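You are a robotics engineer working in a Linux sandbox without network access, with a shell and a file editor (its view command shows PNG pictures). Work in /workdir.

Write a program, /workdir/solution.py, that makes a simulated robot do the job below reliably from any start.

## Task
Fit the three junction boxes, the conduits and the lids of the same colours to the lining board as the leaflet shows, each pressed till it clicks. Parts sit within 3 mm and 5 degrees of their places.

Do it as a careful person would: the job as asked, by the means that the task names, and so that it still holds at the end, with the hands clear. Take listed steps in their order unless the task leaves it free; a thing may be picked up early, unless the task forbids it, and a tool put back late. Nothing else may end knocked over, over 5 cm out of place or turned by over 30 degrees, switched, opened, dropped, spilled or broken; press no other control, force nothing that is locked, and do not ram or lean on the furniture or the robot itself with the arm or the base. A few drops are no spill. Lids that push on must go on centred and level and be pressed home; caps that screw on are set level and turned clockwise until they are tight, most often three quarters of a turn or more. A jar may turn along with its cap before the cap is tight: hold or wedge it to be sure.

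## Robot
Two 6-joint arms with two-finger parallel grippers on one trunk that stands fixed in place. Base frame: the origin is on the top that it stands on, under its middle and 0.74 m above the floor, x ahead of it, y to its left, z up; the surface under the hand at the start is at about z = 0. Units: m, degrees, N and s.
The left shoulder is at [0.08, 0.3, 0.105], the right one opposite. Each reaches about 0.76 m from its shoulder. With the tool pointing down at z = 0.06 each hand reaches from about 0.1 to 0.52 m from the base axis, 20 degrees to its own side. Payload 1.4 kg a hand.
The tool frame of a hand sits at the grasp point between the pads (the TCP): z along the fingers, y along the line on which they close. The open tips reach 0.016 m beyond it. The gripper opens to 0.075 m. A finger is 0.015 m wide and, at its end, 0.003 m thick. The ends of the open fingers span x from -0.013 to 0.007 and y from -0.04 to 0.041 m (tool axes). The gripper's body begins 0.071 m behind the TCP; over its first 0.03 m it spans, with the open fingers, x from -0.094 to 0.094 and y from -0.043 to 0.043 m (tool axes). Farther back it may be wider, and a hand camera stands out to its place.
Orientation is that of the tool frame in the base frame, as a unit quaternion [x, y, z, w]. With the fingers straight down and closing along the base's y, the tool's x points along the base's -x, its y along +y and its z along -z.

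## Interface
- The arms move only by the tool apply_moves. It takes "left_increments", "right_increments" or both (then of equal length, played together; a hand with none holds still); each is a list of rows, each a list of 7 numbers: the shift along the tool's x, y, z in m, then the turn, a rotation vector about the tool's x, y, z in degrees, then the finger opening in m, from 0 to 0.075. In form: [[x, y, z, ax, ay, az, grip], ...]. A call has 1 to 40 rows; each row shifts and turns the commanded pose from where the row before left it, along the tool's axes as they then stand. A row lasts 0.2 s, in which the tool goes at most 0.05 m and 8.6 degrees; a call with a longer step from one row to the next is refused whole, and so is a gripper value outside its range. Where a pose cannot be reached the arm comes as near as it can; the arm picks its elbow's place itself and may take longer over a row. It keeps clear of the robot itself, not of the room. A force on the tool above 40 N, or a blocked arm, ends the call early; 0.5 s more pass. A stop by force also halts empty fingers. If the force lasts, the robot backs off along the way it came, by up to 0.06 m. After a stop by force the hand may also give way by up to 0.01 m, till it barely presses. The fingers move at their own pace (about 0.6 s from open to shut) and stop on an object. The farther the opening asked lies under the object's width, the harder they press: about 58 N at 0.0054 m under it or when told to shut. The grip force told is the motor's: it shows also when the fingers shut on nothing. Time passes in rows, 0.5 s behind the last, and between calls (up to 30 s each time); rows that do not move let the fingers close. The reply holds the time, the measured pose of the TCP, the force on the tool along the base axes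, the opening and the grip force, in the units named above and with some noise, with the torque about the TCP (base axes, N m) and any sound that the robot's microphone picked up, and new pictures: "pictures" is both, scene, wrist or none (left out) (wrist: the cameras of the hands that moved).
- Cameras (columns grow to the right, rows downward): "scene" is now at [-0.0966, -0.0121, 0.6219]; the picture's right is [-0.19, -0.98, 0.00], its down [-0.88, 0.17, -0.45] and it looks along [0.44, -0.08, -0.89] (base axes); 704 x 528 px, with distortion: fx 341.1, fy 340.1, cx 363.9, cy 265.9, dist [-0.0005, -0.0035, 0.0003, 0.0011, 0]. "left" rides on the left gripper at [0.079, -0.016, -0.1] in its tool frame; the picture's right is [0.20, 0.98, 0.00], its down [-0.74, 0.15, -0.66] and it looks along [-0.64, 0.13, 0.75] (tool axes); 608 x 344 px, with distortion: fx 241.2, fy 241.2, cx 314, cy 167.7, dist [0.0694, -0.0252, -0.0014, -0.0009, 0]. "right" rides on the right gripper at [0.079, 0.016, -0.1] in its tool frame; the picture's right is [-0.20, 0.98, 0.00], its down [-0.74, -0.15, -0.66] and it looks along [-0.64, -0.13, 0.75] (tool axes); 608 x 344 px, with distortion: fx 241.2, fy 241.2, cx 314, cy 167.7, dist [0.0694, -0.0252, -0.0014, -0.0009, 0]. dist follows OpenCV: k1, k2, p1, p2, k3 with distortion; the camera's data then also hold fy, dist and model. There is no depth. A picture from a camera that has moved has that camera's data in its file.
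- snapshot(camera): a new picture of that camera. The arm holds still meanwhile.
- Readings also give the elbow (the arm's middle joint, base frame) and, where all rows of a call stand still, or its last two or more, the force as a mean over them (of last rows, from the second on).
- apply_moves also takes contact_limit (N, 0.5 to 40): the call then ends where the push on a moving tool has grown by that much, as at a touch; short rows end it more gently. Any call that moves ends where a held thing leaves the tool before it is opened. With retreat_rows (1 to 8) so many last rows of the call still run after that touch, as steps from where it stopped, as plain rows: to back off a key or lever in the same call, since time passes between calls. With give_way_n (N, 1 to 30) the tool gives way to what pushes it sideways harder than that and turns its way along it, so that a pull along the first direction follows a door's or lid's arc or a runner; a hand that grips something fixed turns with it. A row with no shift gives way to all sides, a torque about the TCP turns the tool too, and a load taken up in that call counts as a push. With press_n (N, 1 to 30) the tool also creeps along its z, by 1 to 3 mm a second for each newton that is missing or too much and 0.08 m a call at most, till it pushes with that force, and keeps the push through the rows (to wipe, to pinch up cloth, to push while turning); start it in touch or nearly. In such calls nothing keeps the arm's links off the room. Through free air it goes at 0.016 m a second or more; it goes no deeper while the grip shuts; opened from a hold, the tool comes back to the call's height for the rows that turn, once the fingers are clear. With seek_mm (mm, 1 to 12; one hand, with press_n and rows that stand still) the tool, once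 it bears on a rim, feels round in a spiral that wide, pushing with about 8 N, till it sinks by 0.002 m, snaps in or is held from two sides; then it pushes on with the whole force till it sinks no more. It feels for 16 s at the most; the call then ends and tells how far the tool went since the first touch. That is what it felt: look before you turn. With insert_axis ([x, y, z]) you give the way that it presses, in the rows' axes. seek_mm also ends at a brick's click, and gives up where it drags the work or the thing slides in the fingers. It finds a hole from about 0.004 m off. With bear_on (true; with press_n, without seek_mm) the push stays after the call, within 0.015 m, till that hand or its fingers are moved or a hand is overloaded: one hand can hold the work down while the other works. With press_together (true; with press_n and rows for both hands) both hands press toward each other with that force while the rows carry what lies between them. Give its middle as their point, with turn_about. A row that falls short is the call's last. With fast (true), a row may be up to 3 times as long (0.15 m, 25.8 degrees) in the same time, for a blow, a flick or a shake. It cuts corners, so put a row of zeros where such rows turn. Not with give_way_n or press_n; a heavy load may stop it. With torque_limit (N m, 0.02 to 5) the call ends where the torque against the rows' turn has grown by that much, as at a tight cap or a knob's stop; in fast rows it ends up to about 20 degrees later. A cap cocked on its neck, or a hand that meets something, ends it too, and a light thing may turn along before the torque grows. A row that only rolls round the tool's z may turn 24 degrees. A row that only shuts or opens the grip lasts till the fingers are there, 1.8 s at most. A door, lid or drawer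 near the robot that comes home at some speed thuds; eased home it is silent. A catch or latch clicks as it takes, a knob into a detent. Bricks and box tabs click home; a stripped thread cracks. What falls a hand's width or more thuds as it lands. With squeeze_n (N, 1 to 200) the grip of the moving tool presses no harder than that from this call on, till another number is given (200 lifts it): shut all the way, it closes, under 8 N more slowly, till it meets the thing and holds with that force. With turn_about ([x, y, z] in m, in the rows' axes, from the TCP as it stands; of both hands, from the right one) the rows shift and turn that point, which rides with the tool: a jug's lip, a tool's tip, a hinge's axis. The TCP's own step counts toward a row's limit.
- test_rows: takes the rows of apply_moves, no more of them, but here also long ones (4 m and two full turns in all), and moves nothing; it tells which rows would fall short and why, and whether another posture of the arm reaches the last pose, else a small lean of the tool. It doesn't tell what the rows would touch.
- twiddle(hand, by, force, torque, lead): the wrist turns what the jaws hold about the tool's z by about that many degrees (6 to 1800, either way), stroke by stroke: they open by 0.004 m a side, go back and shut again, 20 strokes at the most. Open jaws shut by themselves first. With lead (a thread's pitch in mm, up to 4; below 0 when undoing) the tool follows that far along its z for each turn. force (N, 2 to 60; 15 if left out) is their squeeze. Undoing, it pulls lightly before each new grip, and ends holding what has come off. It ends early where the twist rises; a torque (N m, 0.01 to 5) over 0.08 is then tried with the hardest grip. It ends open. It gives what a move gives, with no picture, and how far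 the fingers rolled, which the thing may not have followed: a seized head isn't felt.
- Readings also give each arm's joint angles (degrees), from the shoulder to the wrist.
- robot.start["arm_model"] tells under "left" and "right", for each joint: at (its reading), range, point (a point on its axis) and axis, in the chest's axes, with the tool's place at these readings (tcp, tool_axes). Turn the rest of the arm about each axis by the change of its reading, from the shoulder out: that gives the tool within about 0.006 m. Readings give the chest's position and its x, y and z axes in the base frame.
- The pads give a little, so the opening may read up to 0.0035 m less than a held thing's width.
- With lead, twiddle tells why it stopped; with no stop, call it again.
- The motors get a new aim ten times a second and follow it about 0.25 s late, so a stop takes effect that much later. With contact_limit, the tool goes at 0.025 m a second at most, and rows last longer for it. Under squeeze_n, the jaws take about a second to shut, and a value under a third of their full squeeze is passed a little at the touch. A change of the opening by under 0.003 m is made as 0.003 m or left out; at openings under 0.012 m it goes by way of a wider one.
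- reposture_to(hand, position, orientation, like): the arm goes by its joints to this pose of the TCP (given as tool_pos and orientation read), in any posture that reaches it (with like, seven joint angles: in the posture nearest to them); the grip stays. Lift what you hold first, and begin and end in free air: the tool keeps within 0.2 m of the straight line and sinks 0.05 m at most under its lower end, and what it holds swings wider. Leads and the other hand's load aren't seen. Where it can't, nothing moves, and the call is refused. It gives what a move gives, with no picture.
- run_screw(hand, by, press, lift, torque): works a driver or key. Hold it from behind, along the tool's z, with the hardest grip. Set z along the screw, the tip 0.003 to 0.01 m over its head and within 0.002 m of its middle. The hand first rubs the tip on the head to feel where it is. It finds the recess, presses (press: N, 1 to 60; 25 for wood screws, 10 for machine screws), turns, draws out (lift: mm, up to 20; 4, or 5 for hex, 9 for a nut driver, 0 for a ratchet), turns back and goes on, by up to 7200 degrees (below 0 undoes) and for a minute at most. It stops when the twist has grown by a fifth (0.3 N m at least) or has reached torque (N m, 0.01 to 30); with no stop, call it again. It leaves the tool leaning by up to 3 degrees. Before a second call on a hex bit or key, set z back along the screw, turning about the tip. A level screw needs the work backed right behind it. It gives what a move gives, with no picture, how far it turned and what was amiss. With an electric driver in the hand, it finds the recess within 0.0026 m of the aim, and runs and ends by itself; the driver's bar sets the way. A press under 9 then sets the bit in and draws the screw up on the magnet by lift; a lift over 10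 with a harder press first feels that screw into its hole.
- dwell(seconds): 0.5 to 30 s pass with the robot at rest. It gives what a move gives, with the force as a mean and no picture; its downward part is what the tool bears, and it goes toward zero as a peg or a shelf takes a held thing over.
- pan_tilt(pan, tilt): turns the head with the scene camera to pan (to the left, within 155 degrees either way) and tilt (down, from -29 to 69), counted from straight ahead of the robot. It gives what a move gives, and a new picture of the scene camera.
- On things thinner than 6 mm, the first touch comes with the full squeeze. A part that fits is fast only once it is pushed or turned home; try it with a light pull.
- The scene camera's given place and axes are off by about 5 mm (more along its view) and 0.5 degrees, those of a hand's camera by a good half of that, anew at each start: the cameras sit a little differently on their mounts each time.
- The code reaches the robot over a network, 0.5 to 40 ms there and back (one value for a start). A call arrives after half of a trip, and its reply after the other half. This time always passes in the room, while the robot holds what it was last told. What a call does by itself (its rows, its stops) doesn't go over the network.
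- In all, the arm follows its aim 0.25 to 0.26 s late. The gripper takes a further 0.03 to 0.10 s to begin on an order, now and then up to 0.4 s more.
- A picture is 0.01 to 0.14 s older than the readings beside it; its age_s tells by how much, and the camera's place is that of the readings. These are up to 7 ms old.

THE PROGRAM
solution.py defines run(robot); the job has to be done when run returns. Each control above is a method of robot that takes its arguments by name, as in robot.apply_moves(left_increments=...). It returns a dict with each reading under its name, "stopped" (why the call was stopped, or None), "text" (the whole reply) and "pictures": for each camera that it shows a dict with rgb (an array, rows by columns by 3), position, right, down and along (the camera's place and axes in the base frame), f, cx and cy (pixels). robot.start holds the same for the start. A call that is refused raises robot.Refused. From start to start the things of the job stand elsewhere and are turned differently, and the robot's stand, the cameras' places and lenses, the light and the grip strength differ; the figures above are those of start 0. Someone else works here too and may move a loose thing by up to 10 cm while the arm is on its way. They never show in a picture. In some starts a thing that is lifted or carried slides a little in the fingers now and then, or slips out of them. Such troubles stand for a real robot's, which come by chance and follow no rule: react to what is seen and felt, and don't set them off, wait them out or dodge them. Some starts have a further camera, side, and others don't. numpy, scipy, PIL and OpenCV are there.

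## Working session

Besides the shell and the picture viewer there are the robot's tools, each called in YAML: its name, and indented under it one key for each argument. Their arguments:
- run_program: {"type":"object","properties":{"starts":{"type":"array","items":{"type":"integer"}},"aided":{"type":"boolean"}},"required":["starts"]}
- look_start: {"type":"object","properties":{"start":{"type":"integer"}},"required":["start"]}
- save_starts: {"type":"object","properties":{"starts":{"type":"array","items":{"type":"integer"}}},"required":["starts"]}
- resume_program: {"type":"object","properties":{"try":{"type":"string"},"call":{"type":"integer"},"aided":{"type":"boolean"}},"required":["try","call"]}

Start 0 reads:
t: 0.0
left_tool_pos: [0.3988, 0.2945, 0.1162]
left_orientation: [-0.002, 1.0, -0.006, -0.002]
left_force: [0.3, 0.6, 0.5]
left_torque: [0.01, -0.01, 0.0]
left_finger_gap: 0.075
left_grip_force: 0.0
left_joint angles: [0.5, 25.0, 0.0, 76.1, 79.1, 89.3, 0.7]
left_elbow: [0.192, 0.299, 0.3439]
right_tool_pos: [0.1937, -0.5251, 0.1202]
right_orientation: [0.001, 1.0, 0.0, -0.003]
right_force: [0.6, 0.2, -1.2]
right_torque: [-0.02, -0.02, 0.04]
right_finger_gap: 0.075
right_grip_force: 0.2
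right_joint angles: [-51.5, 3.5, 0.0, 102.2, 74.6, 90.3, -51.5]
right_elbow: [0.0821, -0.3281, 0.369]
chest position: [0.0, 0.0001, 0.105]
chest axes: [[1.0, 0.0, 0.0], [0.0, 1.0, 0.0], [0.0, 0.0, 1.0]]
head pan, tilt: [-10.7, 63.2]
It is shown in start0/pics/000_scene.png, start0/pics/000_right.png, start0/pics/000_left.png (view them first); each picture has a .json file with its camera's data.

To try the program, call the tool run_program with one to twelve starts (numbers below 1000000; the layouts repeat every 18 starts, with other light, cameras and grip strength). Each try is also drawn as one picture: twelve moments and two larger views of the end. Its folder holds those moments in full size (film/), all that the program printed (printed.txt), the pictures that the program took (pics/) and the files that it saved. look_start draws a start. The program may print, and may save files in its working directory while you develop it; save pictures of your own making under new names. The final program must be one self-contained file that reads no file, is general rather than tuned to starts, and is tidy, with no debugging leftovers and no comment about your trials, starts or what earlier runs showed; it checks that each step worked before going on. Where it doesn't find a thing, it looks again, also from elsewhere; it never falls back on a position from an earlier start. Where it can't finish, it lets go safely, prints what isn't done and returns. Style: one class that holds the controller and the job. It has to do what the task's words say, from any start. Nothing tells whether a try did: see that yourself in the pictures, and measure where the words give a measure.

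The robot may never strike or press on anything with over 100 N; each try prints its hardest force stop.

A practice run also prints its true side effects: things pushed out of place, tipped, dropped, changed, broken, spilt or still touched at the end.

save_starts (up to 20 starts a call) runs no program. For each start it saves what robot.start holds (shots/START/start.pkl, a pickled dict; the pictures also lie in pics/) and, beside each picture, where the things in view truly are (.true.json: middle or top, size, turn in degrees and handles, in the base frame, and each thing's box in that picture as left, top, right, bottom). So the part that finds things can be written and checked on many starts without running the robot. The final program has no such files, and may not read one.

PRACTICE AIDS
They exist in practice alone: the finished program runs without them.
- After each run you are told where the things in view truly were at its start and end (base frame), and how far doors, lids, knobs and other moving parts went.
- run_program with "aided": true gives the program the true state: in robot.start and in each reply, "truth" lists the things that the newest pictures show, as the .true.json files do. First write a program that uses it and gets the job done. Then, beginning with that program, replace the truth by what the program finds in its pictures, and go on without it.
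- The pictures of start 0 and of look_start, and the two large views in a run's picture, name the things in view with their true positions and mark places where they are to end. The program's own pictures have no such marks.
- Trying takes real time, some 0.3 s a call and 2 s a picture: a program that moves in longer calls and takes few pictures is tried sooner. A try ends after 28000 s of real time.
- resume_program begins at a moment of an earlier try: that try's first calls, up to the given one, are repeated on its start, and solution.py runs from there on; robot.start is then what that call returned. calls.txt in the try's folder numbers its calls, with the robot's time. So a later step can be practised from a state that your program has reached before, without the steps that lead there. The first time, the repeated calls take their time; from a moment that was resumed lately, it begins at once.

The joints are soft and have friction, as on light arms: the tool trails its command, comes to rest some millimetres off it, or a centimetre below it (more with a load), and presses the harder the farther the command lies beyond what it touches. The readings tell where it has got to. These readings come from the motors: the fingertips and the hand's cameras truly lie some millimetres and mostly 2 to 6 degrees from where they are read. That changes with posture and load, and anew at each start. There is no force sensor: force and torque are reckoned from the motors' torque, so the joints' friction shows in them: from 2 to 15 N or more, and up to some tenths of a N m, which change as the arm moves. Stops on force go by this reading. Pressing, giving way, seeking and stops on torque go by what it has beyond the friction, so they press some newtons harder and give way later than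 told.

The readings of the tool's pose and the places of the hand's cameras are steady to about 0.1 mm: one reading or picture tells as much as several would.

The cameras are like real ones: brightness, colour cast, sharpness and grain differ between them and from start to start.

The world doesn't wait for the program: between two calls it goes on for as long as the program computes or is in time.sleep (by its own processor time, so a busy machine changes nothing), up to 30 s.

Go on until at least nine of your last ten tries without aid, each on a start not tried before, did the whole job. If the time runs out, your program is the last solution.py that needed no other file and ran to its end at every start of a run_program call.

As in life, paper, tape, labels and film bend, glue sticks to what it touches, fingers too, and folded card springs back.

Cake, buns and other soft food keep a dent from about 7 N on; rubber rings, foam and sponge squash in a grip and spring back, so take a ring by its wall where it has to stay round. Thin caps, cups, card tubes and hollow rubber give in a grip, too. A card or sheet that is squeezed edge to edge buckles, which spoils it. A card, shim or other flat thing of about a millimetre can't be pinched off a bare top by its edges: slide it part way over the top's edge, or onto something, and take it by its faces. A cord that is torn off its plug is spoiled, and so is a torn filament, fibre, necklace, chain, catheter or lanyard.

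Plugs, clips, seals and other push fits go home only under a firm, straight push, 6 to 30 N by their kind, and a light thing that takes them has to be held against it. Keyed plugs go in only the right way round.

```bash
cd /workdir; ls -laR . | head -50; cat start0/pics/*.json; nproc; free -g; python3 --version; pip list 2>/dev/null
```

```text
.:
total 16
drwxr-xr-x  4 agent agent 4096 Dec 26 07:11 .
drwxr-xr-x 22 root  root  4096 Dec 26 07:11 ..
drwxr-xr-x  2 agent agent 4096 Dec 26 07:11 pics
drwxr-xr-x  3 agent agent 4096 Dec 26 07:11 start0

./pics:
total 8
drwxr-xr-x 2 agent agent 4096 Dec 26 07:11 .
drwxr-xr-x 4 agent agent 4096 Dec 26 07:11 ..

./start0:
total 12
drwxr-xr-x 3 agent agent 4096 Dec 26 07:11 .
drwxr-xr-x 4 agent agent 4096 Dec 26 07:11 ..
drwxr-xr-x 2 agent agent 4096 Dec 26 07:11 pics

./start0/pics:
total 1092
drwxr-xr-x 2 agent agent   4096 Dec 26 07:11 .
drwxr-xr-x 3 agent agent   4096 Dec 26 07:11 ..
-rw-r--r-- 1 agent agent    278 Jan  1  1970 000_left.json
-rw-r--r-- 1 agent agent 298528 Jan  1  1970 000_left.png
-rw-r--r-- 1 agent agent    280 Jan  1  1970 000_right.json
-rw-r--r-- 1 agent agent 229710 Jan  1  1970 000_right.png
-rw-r--r-- 1 agent agent    280 Jan  1  1970 000_scene.json
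-rw-r--r-- 1 agent agent 564832 Jan  1  1970 000_scene.png
{"position": [0.3209, 0.2793, 0.2165], "right": [-0.2074, 0.9782, -0.0107], "down": [0.7401, 0.1641, 0.6523], "along": [0.6398, 0.1273, -0.758], "f": 241.2, "cx": 314.0, "cy": 167.7, "fy": 241.2, "dist": [0.0694, -0.0252, -0.0014, -0.0009, 0], "model": "radial", "age_s": 0.032}{"position": [0.1148, -0.5095, 0.221], "right": [0.2033, 0.9791, -0.0013], "down": [0.7437, -0.1535, 0.6507], "along": [0.6369, -0.1333, -0.7594], "f": 241.2, "cx": 314.0, "cy": 167.7, "fy": 241.2, "dist": [0.0694, -0.0252, -0.0014, -0.0009, 0], "model": "radial", "age_s": 0.033}{"position": [-0.0966, -0.0121, 0.6219], "right": [-0.1863, -0.9825, 0.0], "down": [-0.8766, 0.1663, -0.4516], "along": [0.4436, -0.0841, -0.8922], "f": 341.1, "cx": 363.9, "cy": 265.9, "fy": 340.1, "dist": [-0.0005, -0.0035, 0.0003, 0.0011, 0], "model": "radial", "age_s": 0.029}2
               total        used        free      shared  buff/cache   available
Mem:               3           0           3           0           0           3
Swap:              0           0           0
Python 3.13.15
```

View /workdir/start0/pics/000_scene.png

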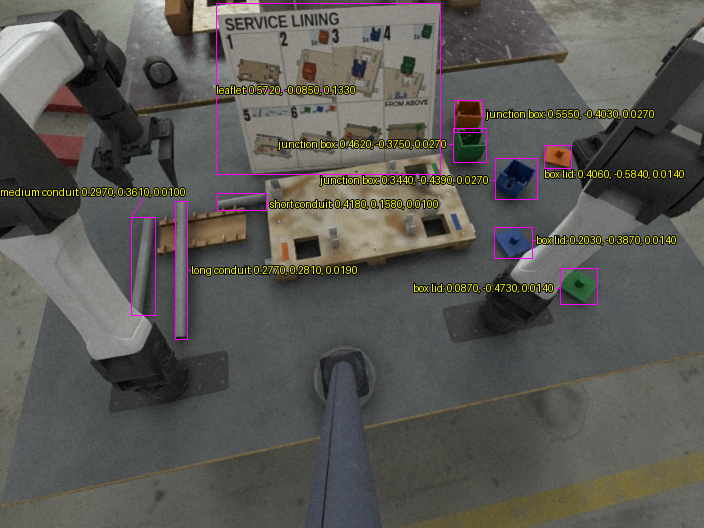

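View /workdir/start0/pics/000_left.png

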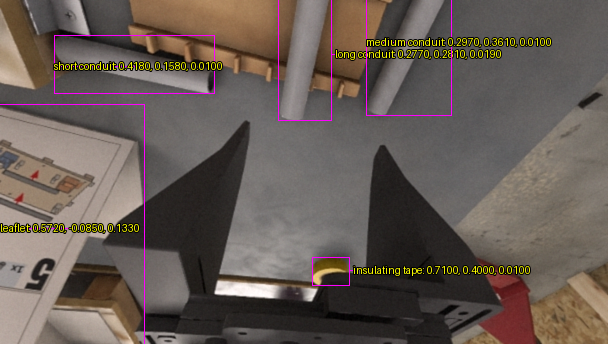

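View /workdir/start0/pics/000_right.png

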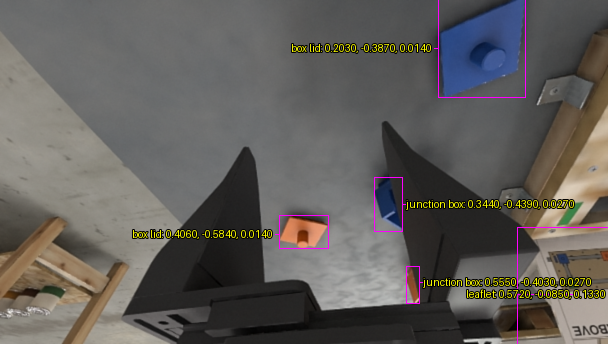

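save_starts:
  starts: [0,1,2,3,4,5,6,7,8,9,10,11,12,13,14,15,16,17]

```text
shots/0: start.pkl, pics/000_scene.true.json, pics/000_right.true.json, pics/000_left.true.json
shots/1: start.pkl, pics/000_scene.true.json, pics/000_right.true.json, pics/000_left.true.json
shots/2: start.pkl, pics/000_scene.true.json, pics/000_right.true.json, pics/000_left.true.json
shots/3: start.pkl, pics/000_scene.true.json, pics/000_right.true.json, pics/000_left.true.json
shots/4: start.pkl, pics/000_scene.true.json, pics/000_right.true.json, pics/000_left.true.json
shots/5: start.pkl, pics/000_scene.true.json, pics/000_right.true.json, pics/000_left.true.json
shots/6: start.pkl, pics/000_scene.true.json, pics/000_right.true.json, pics/000_left.true.json
shots/7: start.pkl, pics/000_scene.true.json, pics/000_right.true.json, pics/000_left.true.json
shots/8: start.pkl, pics/000_scene.true.json, pics/000_right.true.json, pics/000_left.true.json
shots/9: start.pkl, pics/000_scene.true.json, pics/000_right.true.json, pics/000_left.true.json
shots/10: start.pkl, pics/000_scene.true.json, pics/000_right.true.json, pics/000_left.true.json
shots/11: start.pkl, pics/000_scene.true.json, pics/000_right.true.json, pics/000_left.true.json
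shots/12: start.pkl, pics/000_scene.true.json, pics/000_right.true.json, pics/000_left.true.json
shots/13: start.pkl, pics/000_scene.true.json, pics/000_right.true.json, pics/000_left.true.json
shots/14: start.pkl, pics/000_scene.true.json, pics/000_right.true.json, pics/000_left.true.json
shots/15: start.pkl, pics/000_scene.true.json, pics/000_right.true.json, pics/000_left.true.json
shots/16: start.pkl, pics/000_scene.true.json, pics/000_right.true.json, pics/000_left.true.json
shots/17: start.pkl, pics/000_scene.true.json, pics/000_right.true.json, pics/000_left.true.json
```

```bash
cd /workdir; ls -R shots/0 shots/1; cat shots/0/pics/000_scene.true.json; echo; python3 -c "
import pickle,numpy as np
d=pickle.load(open('shots/0/start.pkl','rb'))
for k,v in d.items():
    if k=='pictures':
        for c,p in v.items():
            print(c,{a:(b if a!='rgb' else b.shape) for a,b in p.items()})
    else: print(k,':',v)
"; python3 -c "
import numpy,scipy,cv2,PIL;print(numpy.__version__,scipy.__version__,cv2.__version__,PIL.__version__)
import matplotlib"
```

```text
shots/0:
pics
start.pkl

shots/0/pics:
000_left.json
000_left.png
000_left.true.json
000_right.json
000_right.png
000_right.true.json
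000_scene.json
000_scene.png
000_scene.true.json

shots/1:
pics
start.pkl

shots/1/pics:
000_left.json
000_left.png
000_left.true.json
000_right.json
000_right.png
000_right.true.json
000_scene.json
000_scene.png
000_scene.true.json
{"time_s": 0.0, "things": [{"name": "junction box", "centre": [0.555, -0.403, 0.027], "size": [0.056, 0.056, 0.053], "yaw": 74.0, "tilt": 0, "foot_top_z": [0.0, 0.053], "box": [454, 100, 482, 132]}, {"name": "box lid", "centre": [0.406, -0.584, 0.014], "size": [0.056, 0.056, 0.028], "yaw": 58.0, "tilt": 0, "foot_top_z": [0.0, 0.028], "box": [544, 145, 571, 168]}, {"name": "junction box", "centre": [0.344, -0.439, 0.027], "size": [0.056, 0.056, 0.053], "yaw": 38.0, "tilt": 0, "foot_top_z": [0.0, 0.053], "box": [495, 158, 537, 199]}, {"name": "box lid", "centre": [0.203, -0.387, 0.014], "size": [0.056, 0.056, 0.028], "yaw": 101.0, "tilt": 0, "foot_top_z": [0.0, 0.028], "box": [494, 227, 532, 258]}, {"name": "junction box", "centre": [0.462, -0.375, 0.027], "size": [0.056, 0.056, 0.053], "yaw": 82.0, "tilt": 0, "foot_top_z": [0.0, 0.053], "box": [453, 128, 486, 162]}, {"name": "box lid", "centre": [0.087, -0.473, 0.014], "size": [0.056, 0.056, 0.028], "yaw": -53.0, "tilt": 0, "foot_top_z": [0.0, 0.028], "box": [560, 268, 597, 304]}, {"name": "long conduit", "centre": [0.277, 0.281, 0.019], "size": [0.292, 0.02, 0.02], "yaw": 180.0, "tilt": 10, "foot_top_z": [-0.002, 0.04], "box": [175, 201, 187, 339]}, {"name": "medium conduit", "centre": [0.297, 0.361, 0.01], "size": [0.224, 0.02, 0.02], "yaw": 178.0, "tilt": 0, "foot_top_z": [0.0, 0.02], "box": [131, 217, 155, 315]}, {"name": "short conduit", "centre": [0.418, 0.158, 0.01], "size": [0.02, 0.104, 0.02], "yaw": -179.0, "tilt": 0, "foot_top_z": [0.0, 0.02], "box": [217, 193, 266, 210]}, {"name":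 "insulating tape", "centre": [0.71, 0.4, 0.01], "size": [0.062, 0.062, 0.019], "yaw": -90.0, "tilt": 0, "foot_top_z": [0.0, 0.019]}, {"name": "leaflet", "centre": [0.572, -0.085, 0.133], "size": [0.42, 0.193, 0.265], "yaw": -96.0, "tilt": 0, "foot_top_z": [0.0, 0.265], "box": [216, 3, 440, 174]}]}
stopped : None
text : t: 0.0
left_tool_pos: [0.3988, 0.2945, 0.1162]
left_orientation: [-0.002, 1.0, -0.006, -0.002]
left_force: [0.3, 0.6, 0.5]
left_torque: [0.01, -0.01, 0.0]
left_finger_gap: 0.075
left_grip_force: 0.0
left_joint angles: [0.5, 25.0, 0.0, 76.1, 79.1, 89.3, 0.7]
left_elbow: [0.192, 0.299, 0.3439]
right_tool_pos: [0.1937, -0.5251, 0.1202]
right_orientation: [0.001, 1.0, 0.0, -0.003]
right_force: [0.6, 0.2, -1.2]
right_torque: [-0.02, -0.02, 0.04]
right_finger_gap: 0.075
right_grip_force: 0.2
right_joint angles: [-51.5, 3.5, 0.0, 102.2, 74.6, 90.3, -51.5]
right_elbow: [0.0821, -0.3281, 0.369]
chest position: [0.0, 0.0001, 0.105]
chest axes: [[1.0, 0.0, 0.0], [0.0, 1.0, 0.0], [0.0, 0.0, 1.0]]
head pan, tilt: [-10.7, 63.2]
t : 0.0
left_tool_pos : [0.3988, 0.2945, 0.1162]
left_orientation : [-0.002, 1.0, -0.006, -0.002]
left_force : [0.3, 0.6, 0.5]
left_torque : [0.01, -0.01, 0.0]
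left_finger_gap : 0.075
left_grip_force : 0.0
left_joint angles : [0.5, 25.0, 0.0, 76.1, 79.1, 89.3, 0.7]
left_elbow : [0.192, 0.299, 0.3439]
right_tool_pos : [0.1937, -0.5251, 0.1202]
right_orientation : [0.001, 1.0, 0.0, -0.003]
right_force : [0.6, 0.2, -1.2]
right_torque : [-0.02, -0.02, 0.04]
right_finger_gap : 0.075
right_grip_force : 0.2
right_joint angles : [-51.5, 3.5, 0.0, 102.2, 74.6, 90.3, -51.5]
right_elbow : [0.0821, -0.3281, 0.369]
chest position : [0.0, 0.0001, 0.105]
chest axes : [[1.0, 0.0, 0.0], [0.0, 1.0, 0.0], [0.0, 0.0, 1.0]]
head pan, tilt : [-10.7, 63.2]
scene {'position': array([-0.0966, -0.0121,  0.6219]), 'right': array([-0.1863, -0.9825,  0.    ]), 'down': array([-0.8766,  0.1663, -0.4516]), 'along': array([ 0.4436, -0.0841, -0.8922]), 'f': 341.1, 'cx': 363.9, 'cy': 265.9, 'fy': 340.1, 'dist': array([-0.0005, -0.0035,  0.0003,  0.0011,  0.    ]), 'model': 'radial', 'age_s': 0.029, 'rgb': (528, 704, 3)}
right {'position': array([ 0.1148, -0.5095,  0.221 ]), 'right': array([ 0.2033,  0.9791, -0.0013]), 'down': array([ 0.7437, -0.1535,  0.6507]), 'along': array([ 0.6369, -0.1333, -0.7594]), 'f': 241.2, 'cx': 314.0, 'cy': 167.7, 'fy': 241.2, 'dist': array([ 0.0694, -0.0252, -0.0014, -0.0009,  0.    ]), 'model': 'radial', 'age_s': 0.033, 'rgb': (344, 608, 3)}
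left {'position': array([0.3209, 0.2793, 0.2165]), 'right': array([-0.2074,  0.9782, -0.0107]), 'down': array([0.7401, 0.1641, 0.6523]), 'along': array([ 0.6398,  0.1273, -0.758 ]), 'f': 241.2, 'cx': 314.0, 'cy': 167.7, 'fy': 241.2, 'dist': array([ 0.0694, -0.0252, -0.0014, -0.0009,  0.    ]), 'model': 'radial', 'age_s': 0.032, 'rgb': (344, 608, 3)}
arm_model : {'left': {'at': [0.48, 25.0, 0.0, 76.06, 79.1, 89.31, 0.69], 'range': [[-148.0, 173.0], [-88.0, 118.0], [0.0, 0.0], [2.0, 175.0], [-88.0, 88.0], [2.0, 178.0], [-118.0, 118.0]], 'point': [[0.06, 0.3, -0.0409], [0.08, 0.2998, 0.0], [0.08, 0.2998, 0.0], [0.1916, 0.2989, 0.2393], [0.4435, 0.2967, 0.2512], [0.4828, 0.2964, 0.1771], [0.4432, 0.2963, 0.1419]], 'axis': [[0.0, 0.0, -1.0], [0.0084, 1.0, 0.0], [0.0, 0.0, 0.0], [0.0084, 1.0, 0.0], [0.0084, 1.0, 0.0], [1.0, -0.0084, -0.0028], [0.0029, 0.0121, 0.9999]], 'slides': [False, False, False, False, False, False, False], 'tcp': [0.3988, 0.2946, 0.011], 'tool_axes': [[-1.0, -0.0035, 0.0029], [-0.0036, 0.9999, -0.0121], [-0.0029, -0.0121, -0.9999]]}, 'right': {'at': [-51.54, 3.47, 0.0, 102.2, 74.57, 90.35, -51.47], 'range': [[-148.0, 173.0], [-88.0, 118.0], [0.0, 0.0], [2.0, 175.0], [-88.0, 88.0], [2.0, 178.0], [-118.0, 118.0]], 'point': [[0.06, -0.3, -0.0409], [0.0725, -0.3156, 0.0], [0.0725, -0.3156, 0.0], [0.0824, -0.3282, 0.2636], [0.2392, -0.5256, 0.2551], [0.2635, -0.5563, 0.181], [0.2387, -0.5253, 0.1458]], 'axis': [[0.0, 0.0, 1.0], [0.783, 0.622, 0.0], [0.0, 0.0, 0.0], [0.783, 0.622, 0.0], [0.783, 0.622, 0.0], [-0.622, 0.783, 0.0043], [-0.0074, -0.0004, -1.0]], 'slides': [False, False, False, False, False, False, False], 'tcp': [0.1937, -0.5253, 0.0152], 'tool_axes': [[-1.0, 0.0013, 0.0074], [0.0012, 1.0, -0.0004], [-0.0074, -0.0004, -1.0]]}}
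2.3.5 1.16.1 4.12.0 12.3.0Traceback (most recent call last):
  File "<string>", line 3, in <module>
    import matplotlib
ModuleNotFoundError: No module named 'matplotlib'
```

```bash
cd /workdir; mkdir -p view; python3 -c "
from PIL import Image
import numpy as np
for k in range(3):
    ims=[Image.open(f'shots/{s}/pics/000_scene.png') for s in range(6*k,6*k+6)]
    print([i.size for i in ims])
    W=max(i.size[0] for i in ims);H=max(i.size[1] for i in ims)
    m=Image.new('RGB',(W*3,H*2))
    for j,i in enumerate(ims): m.paste(i,((j%3)*W,(j//3)*H))
    m.save(f'view/m{k}.png')
i=Image.open('shots/0/pics/000_scene.png').crop((200,0,500,300)).resize((1200,1200),Image.LANCZOS);i.save('view/a.png')
"; ls shots/*/pics | grep -c side
```

```text
[(704, 528), (704, 528), (704, 528), (704, 528), (704, 528), (704, 528)]
[(704, 528), (704, 528), (704, 528), (704, 528), (704, 528), (704, 528)]
[(704, 528), (704, 528), (704, 528), (704, 528), (704, 528), (704, 528)]
0
```

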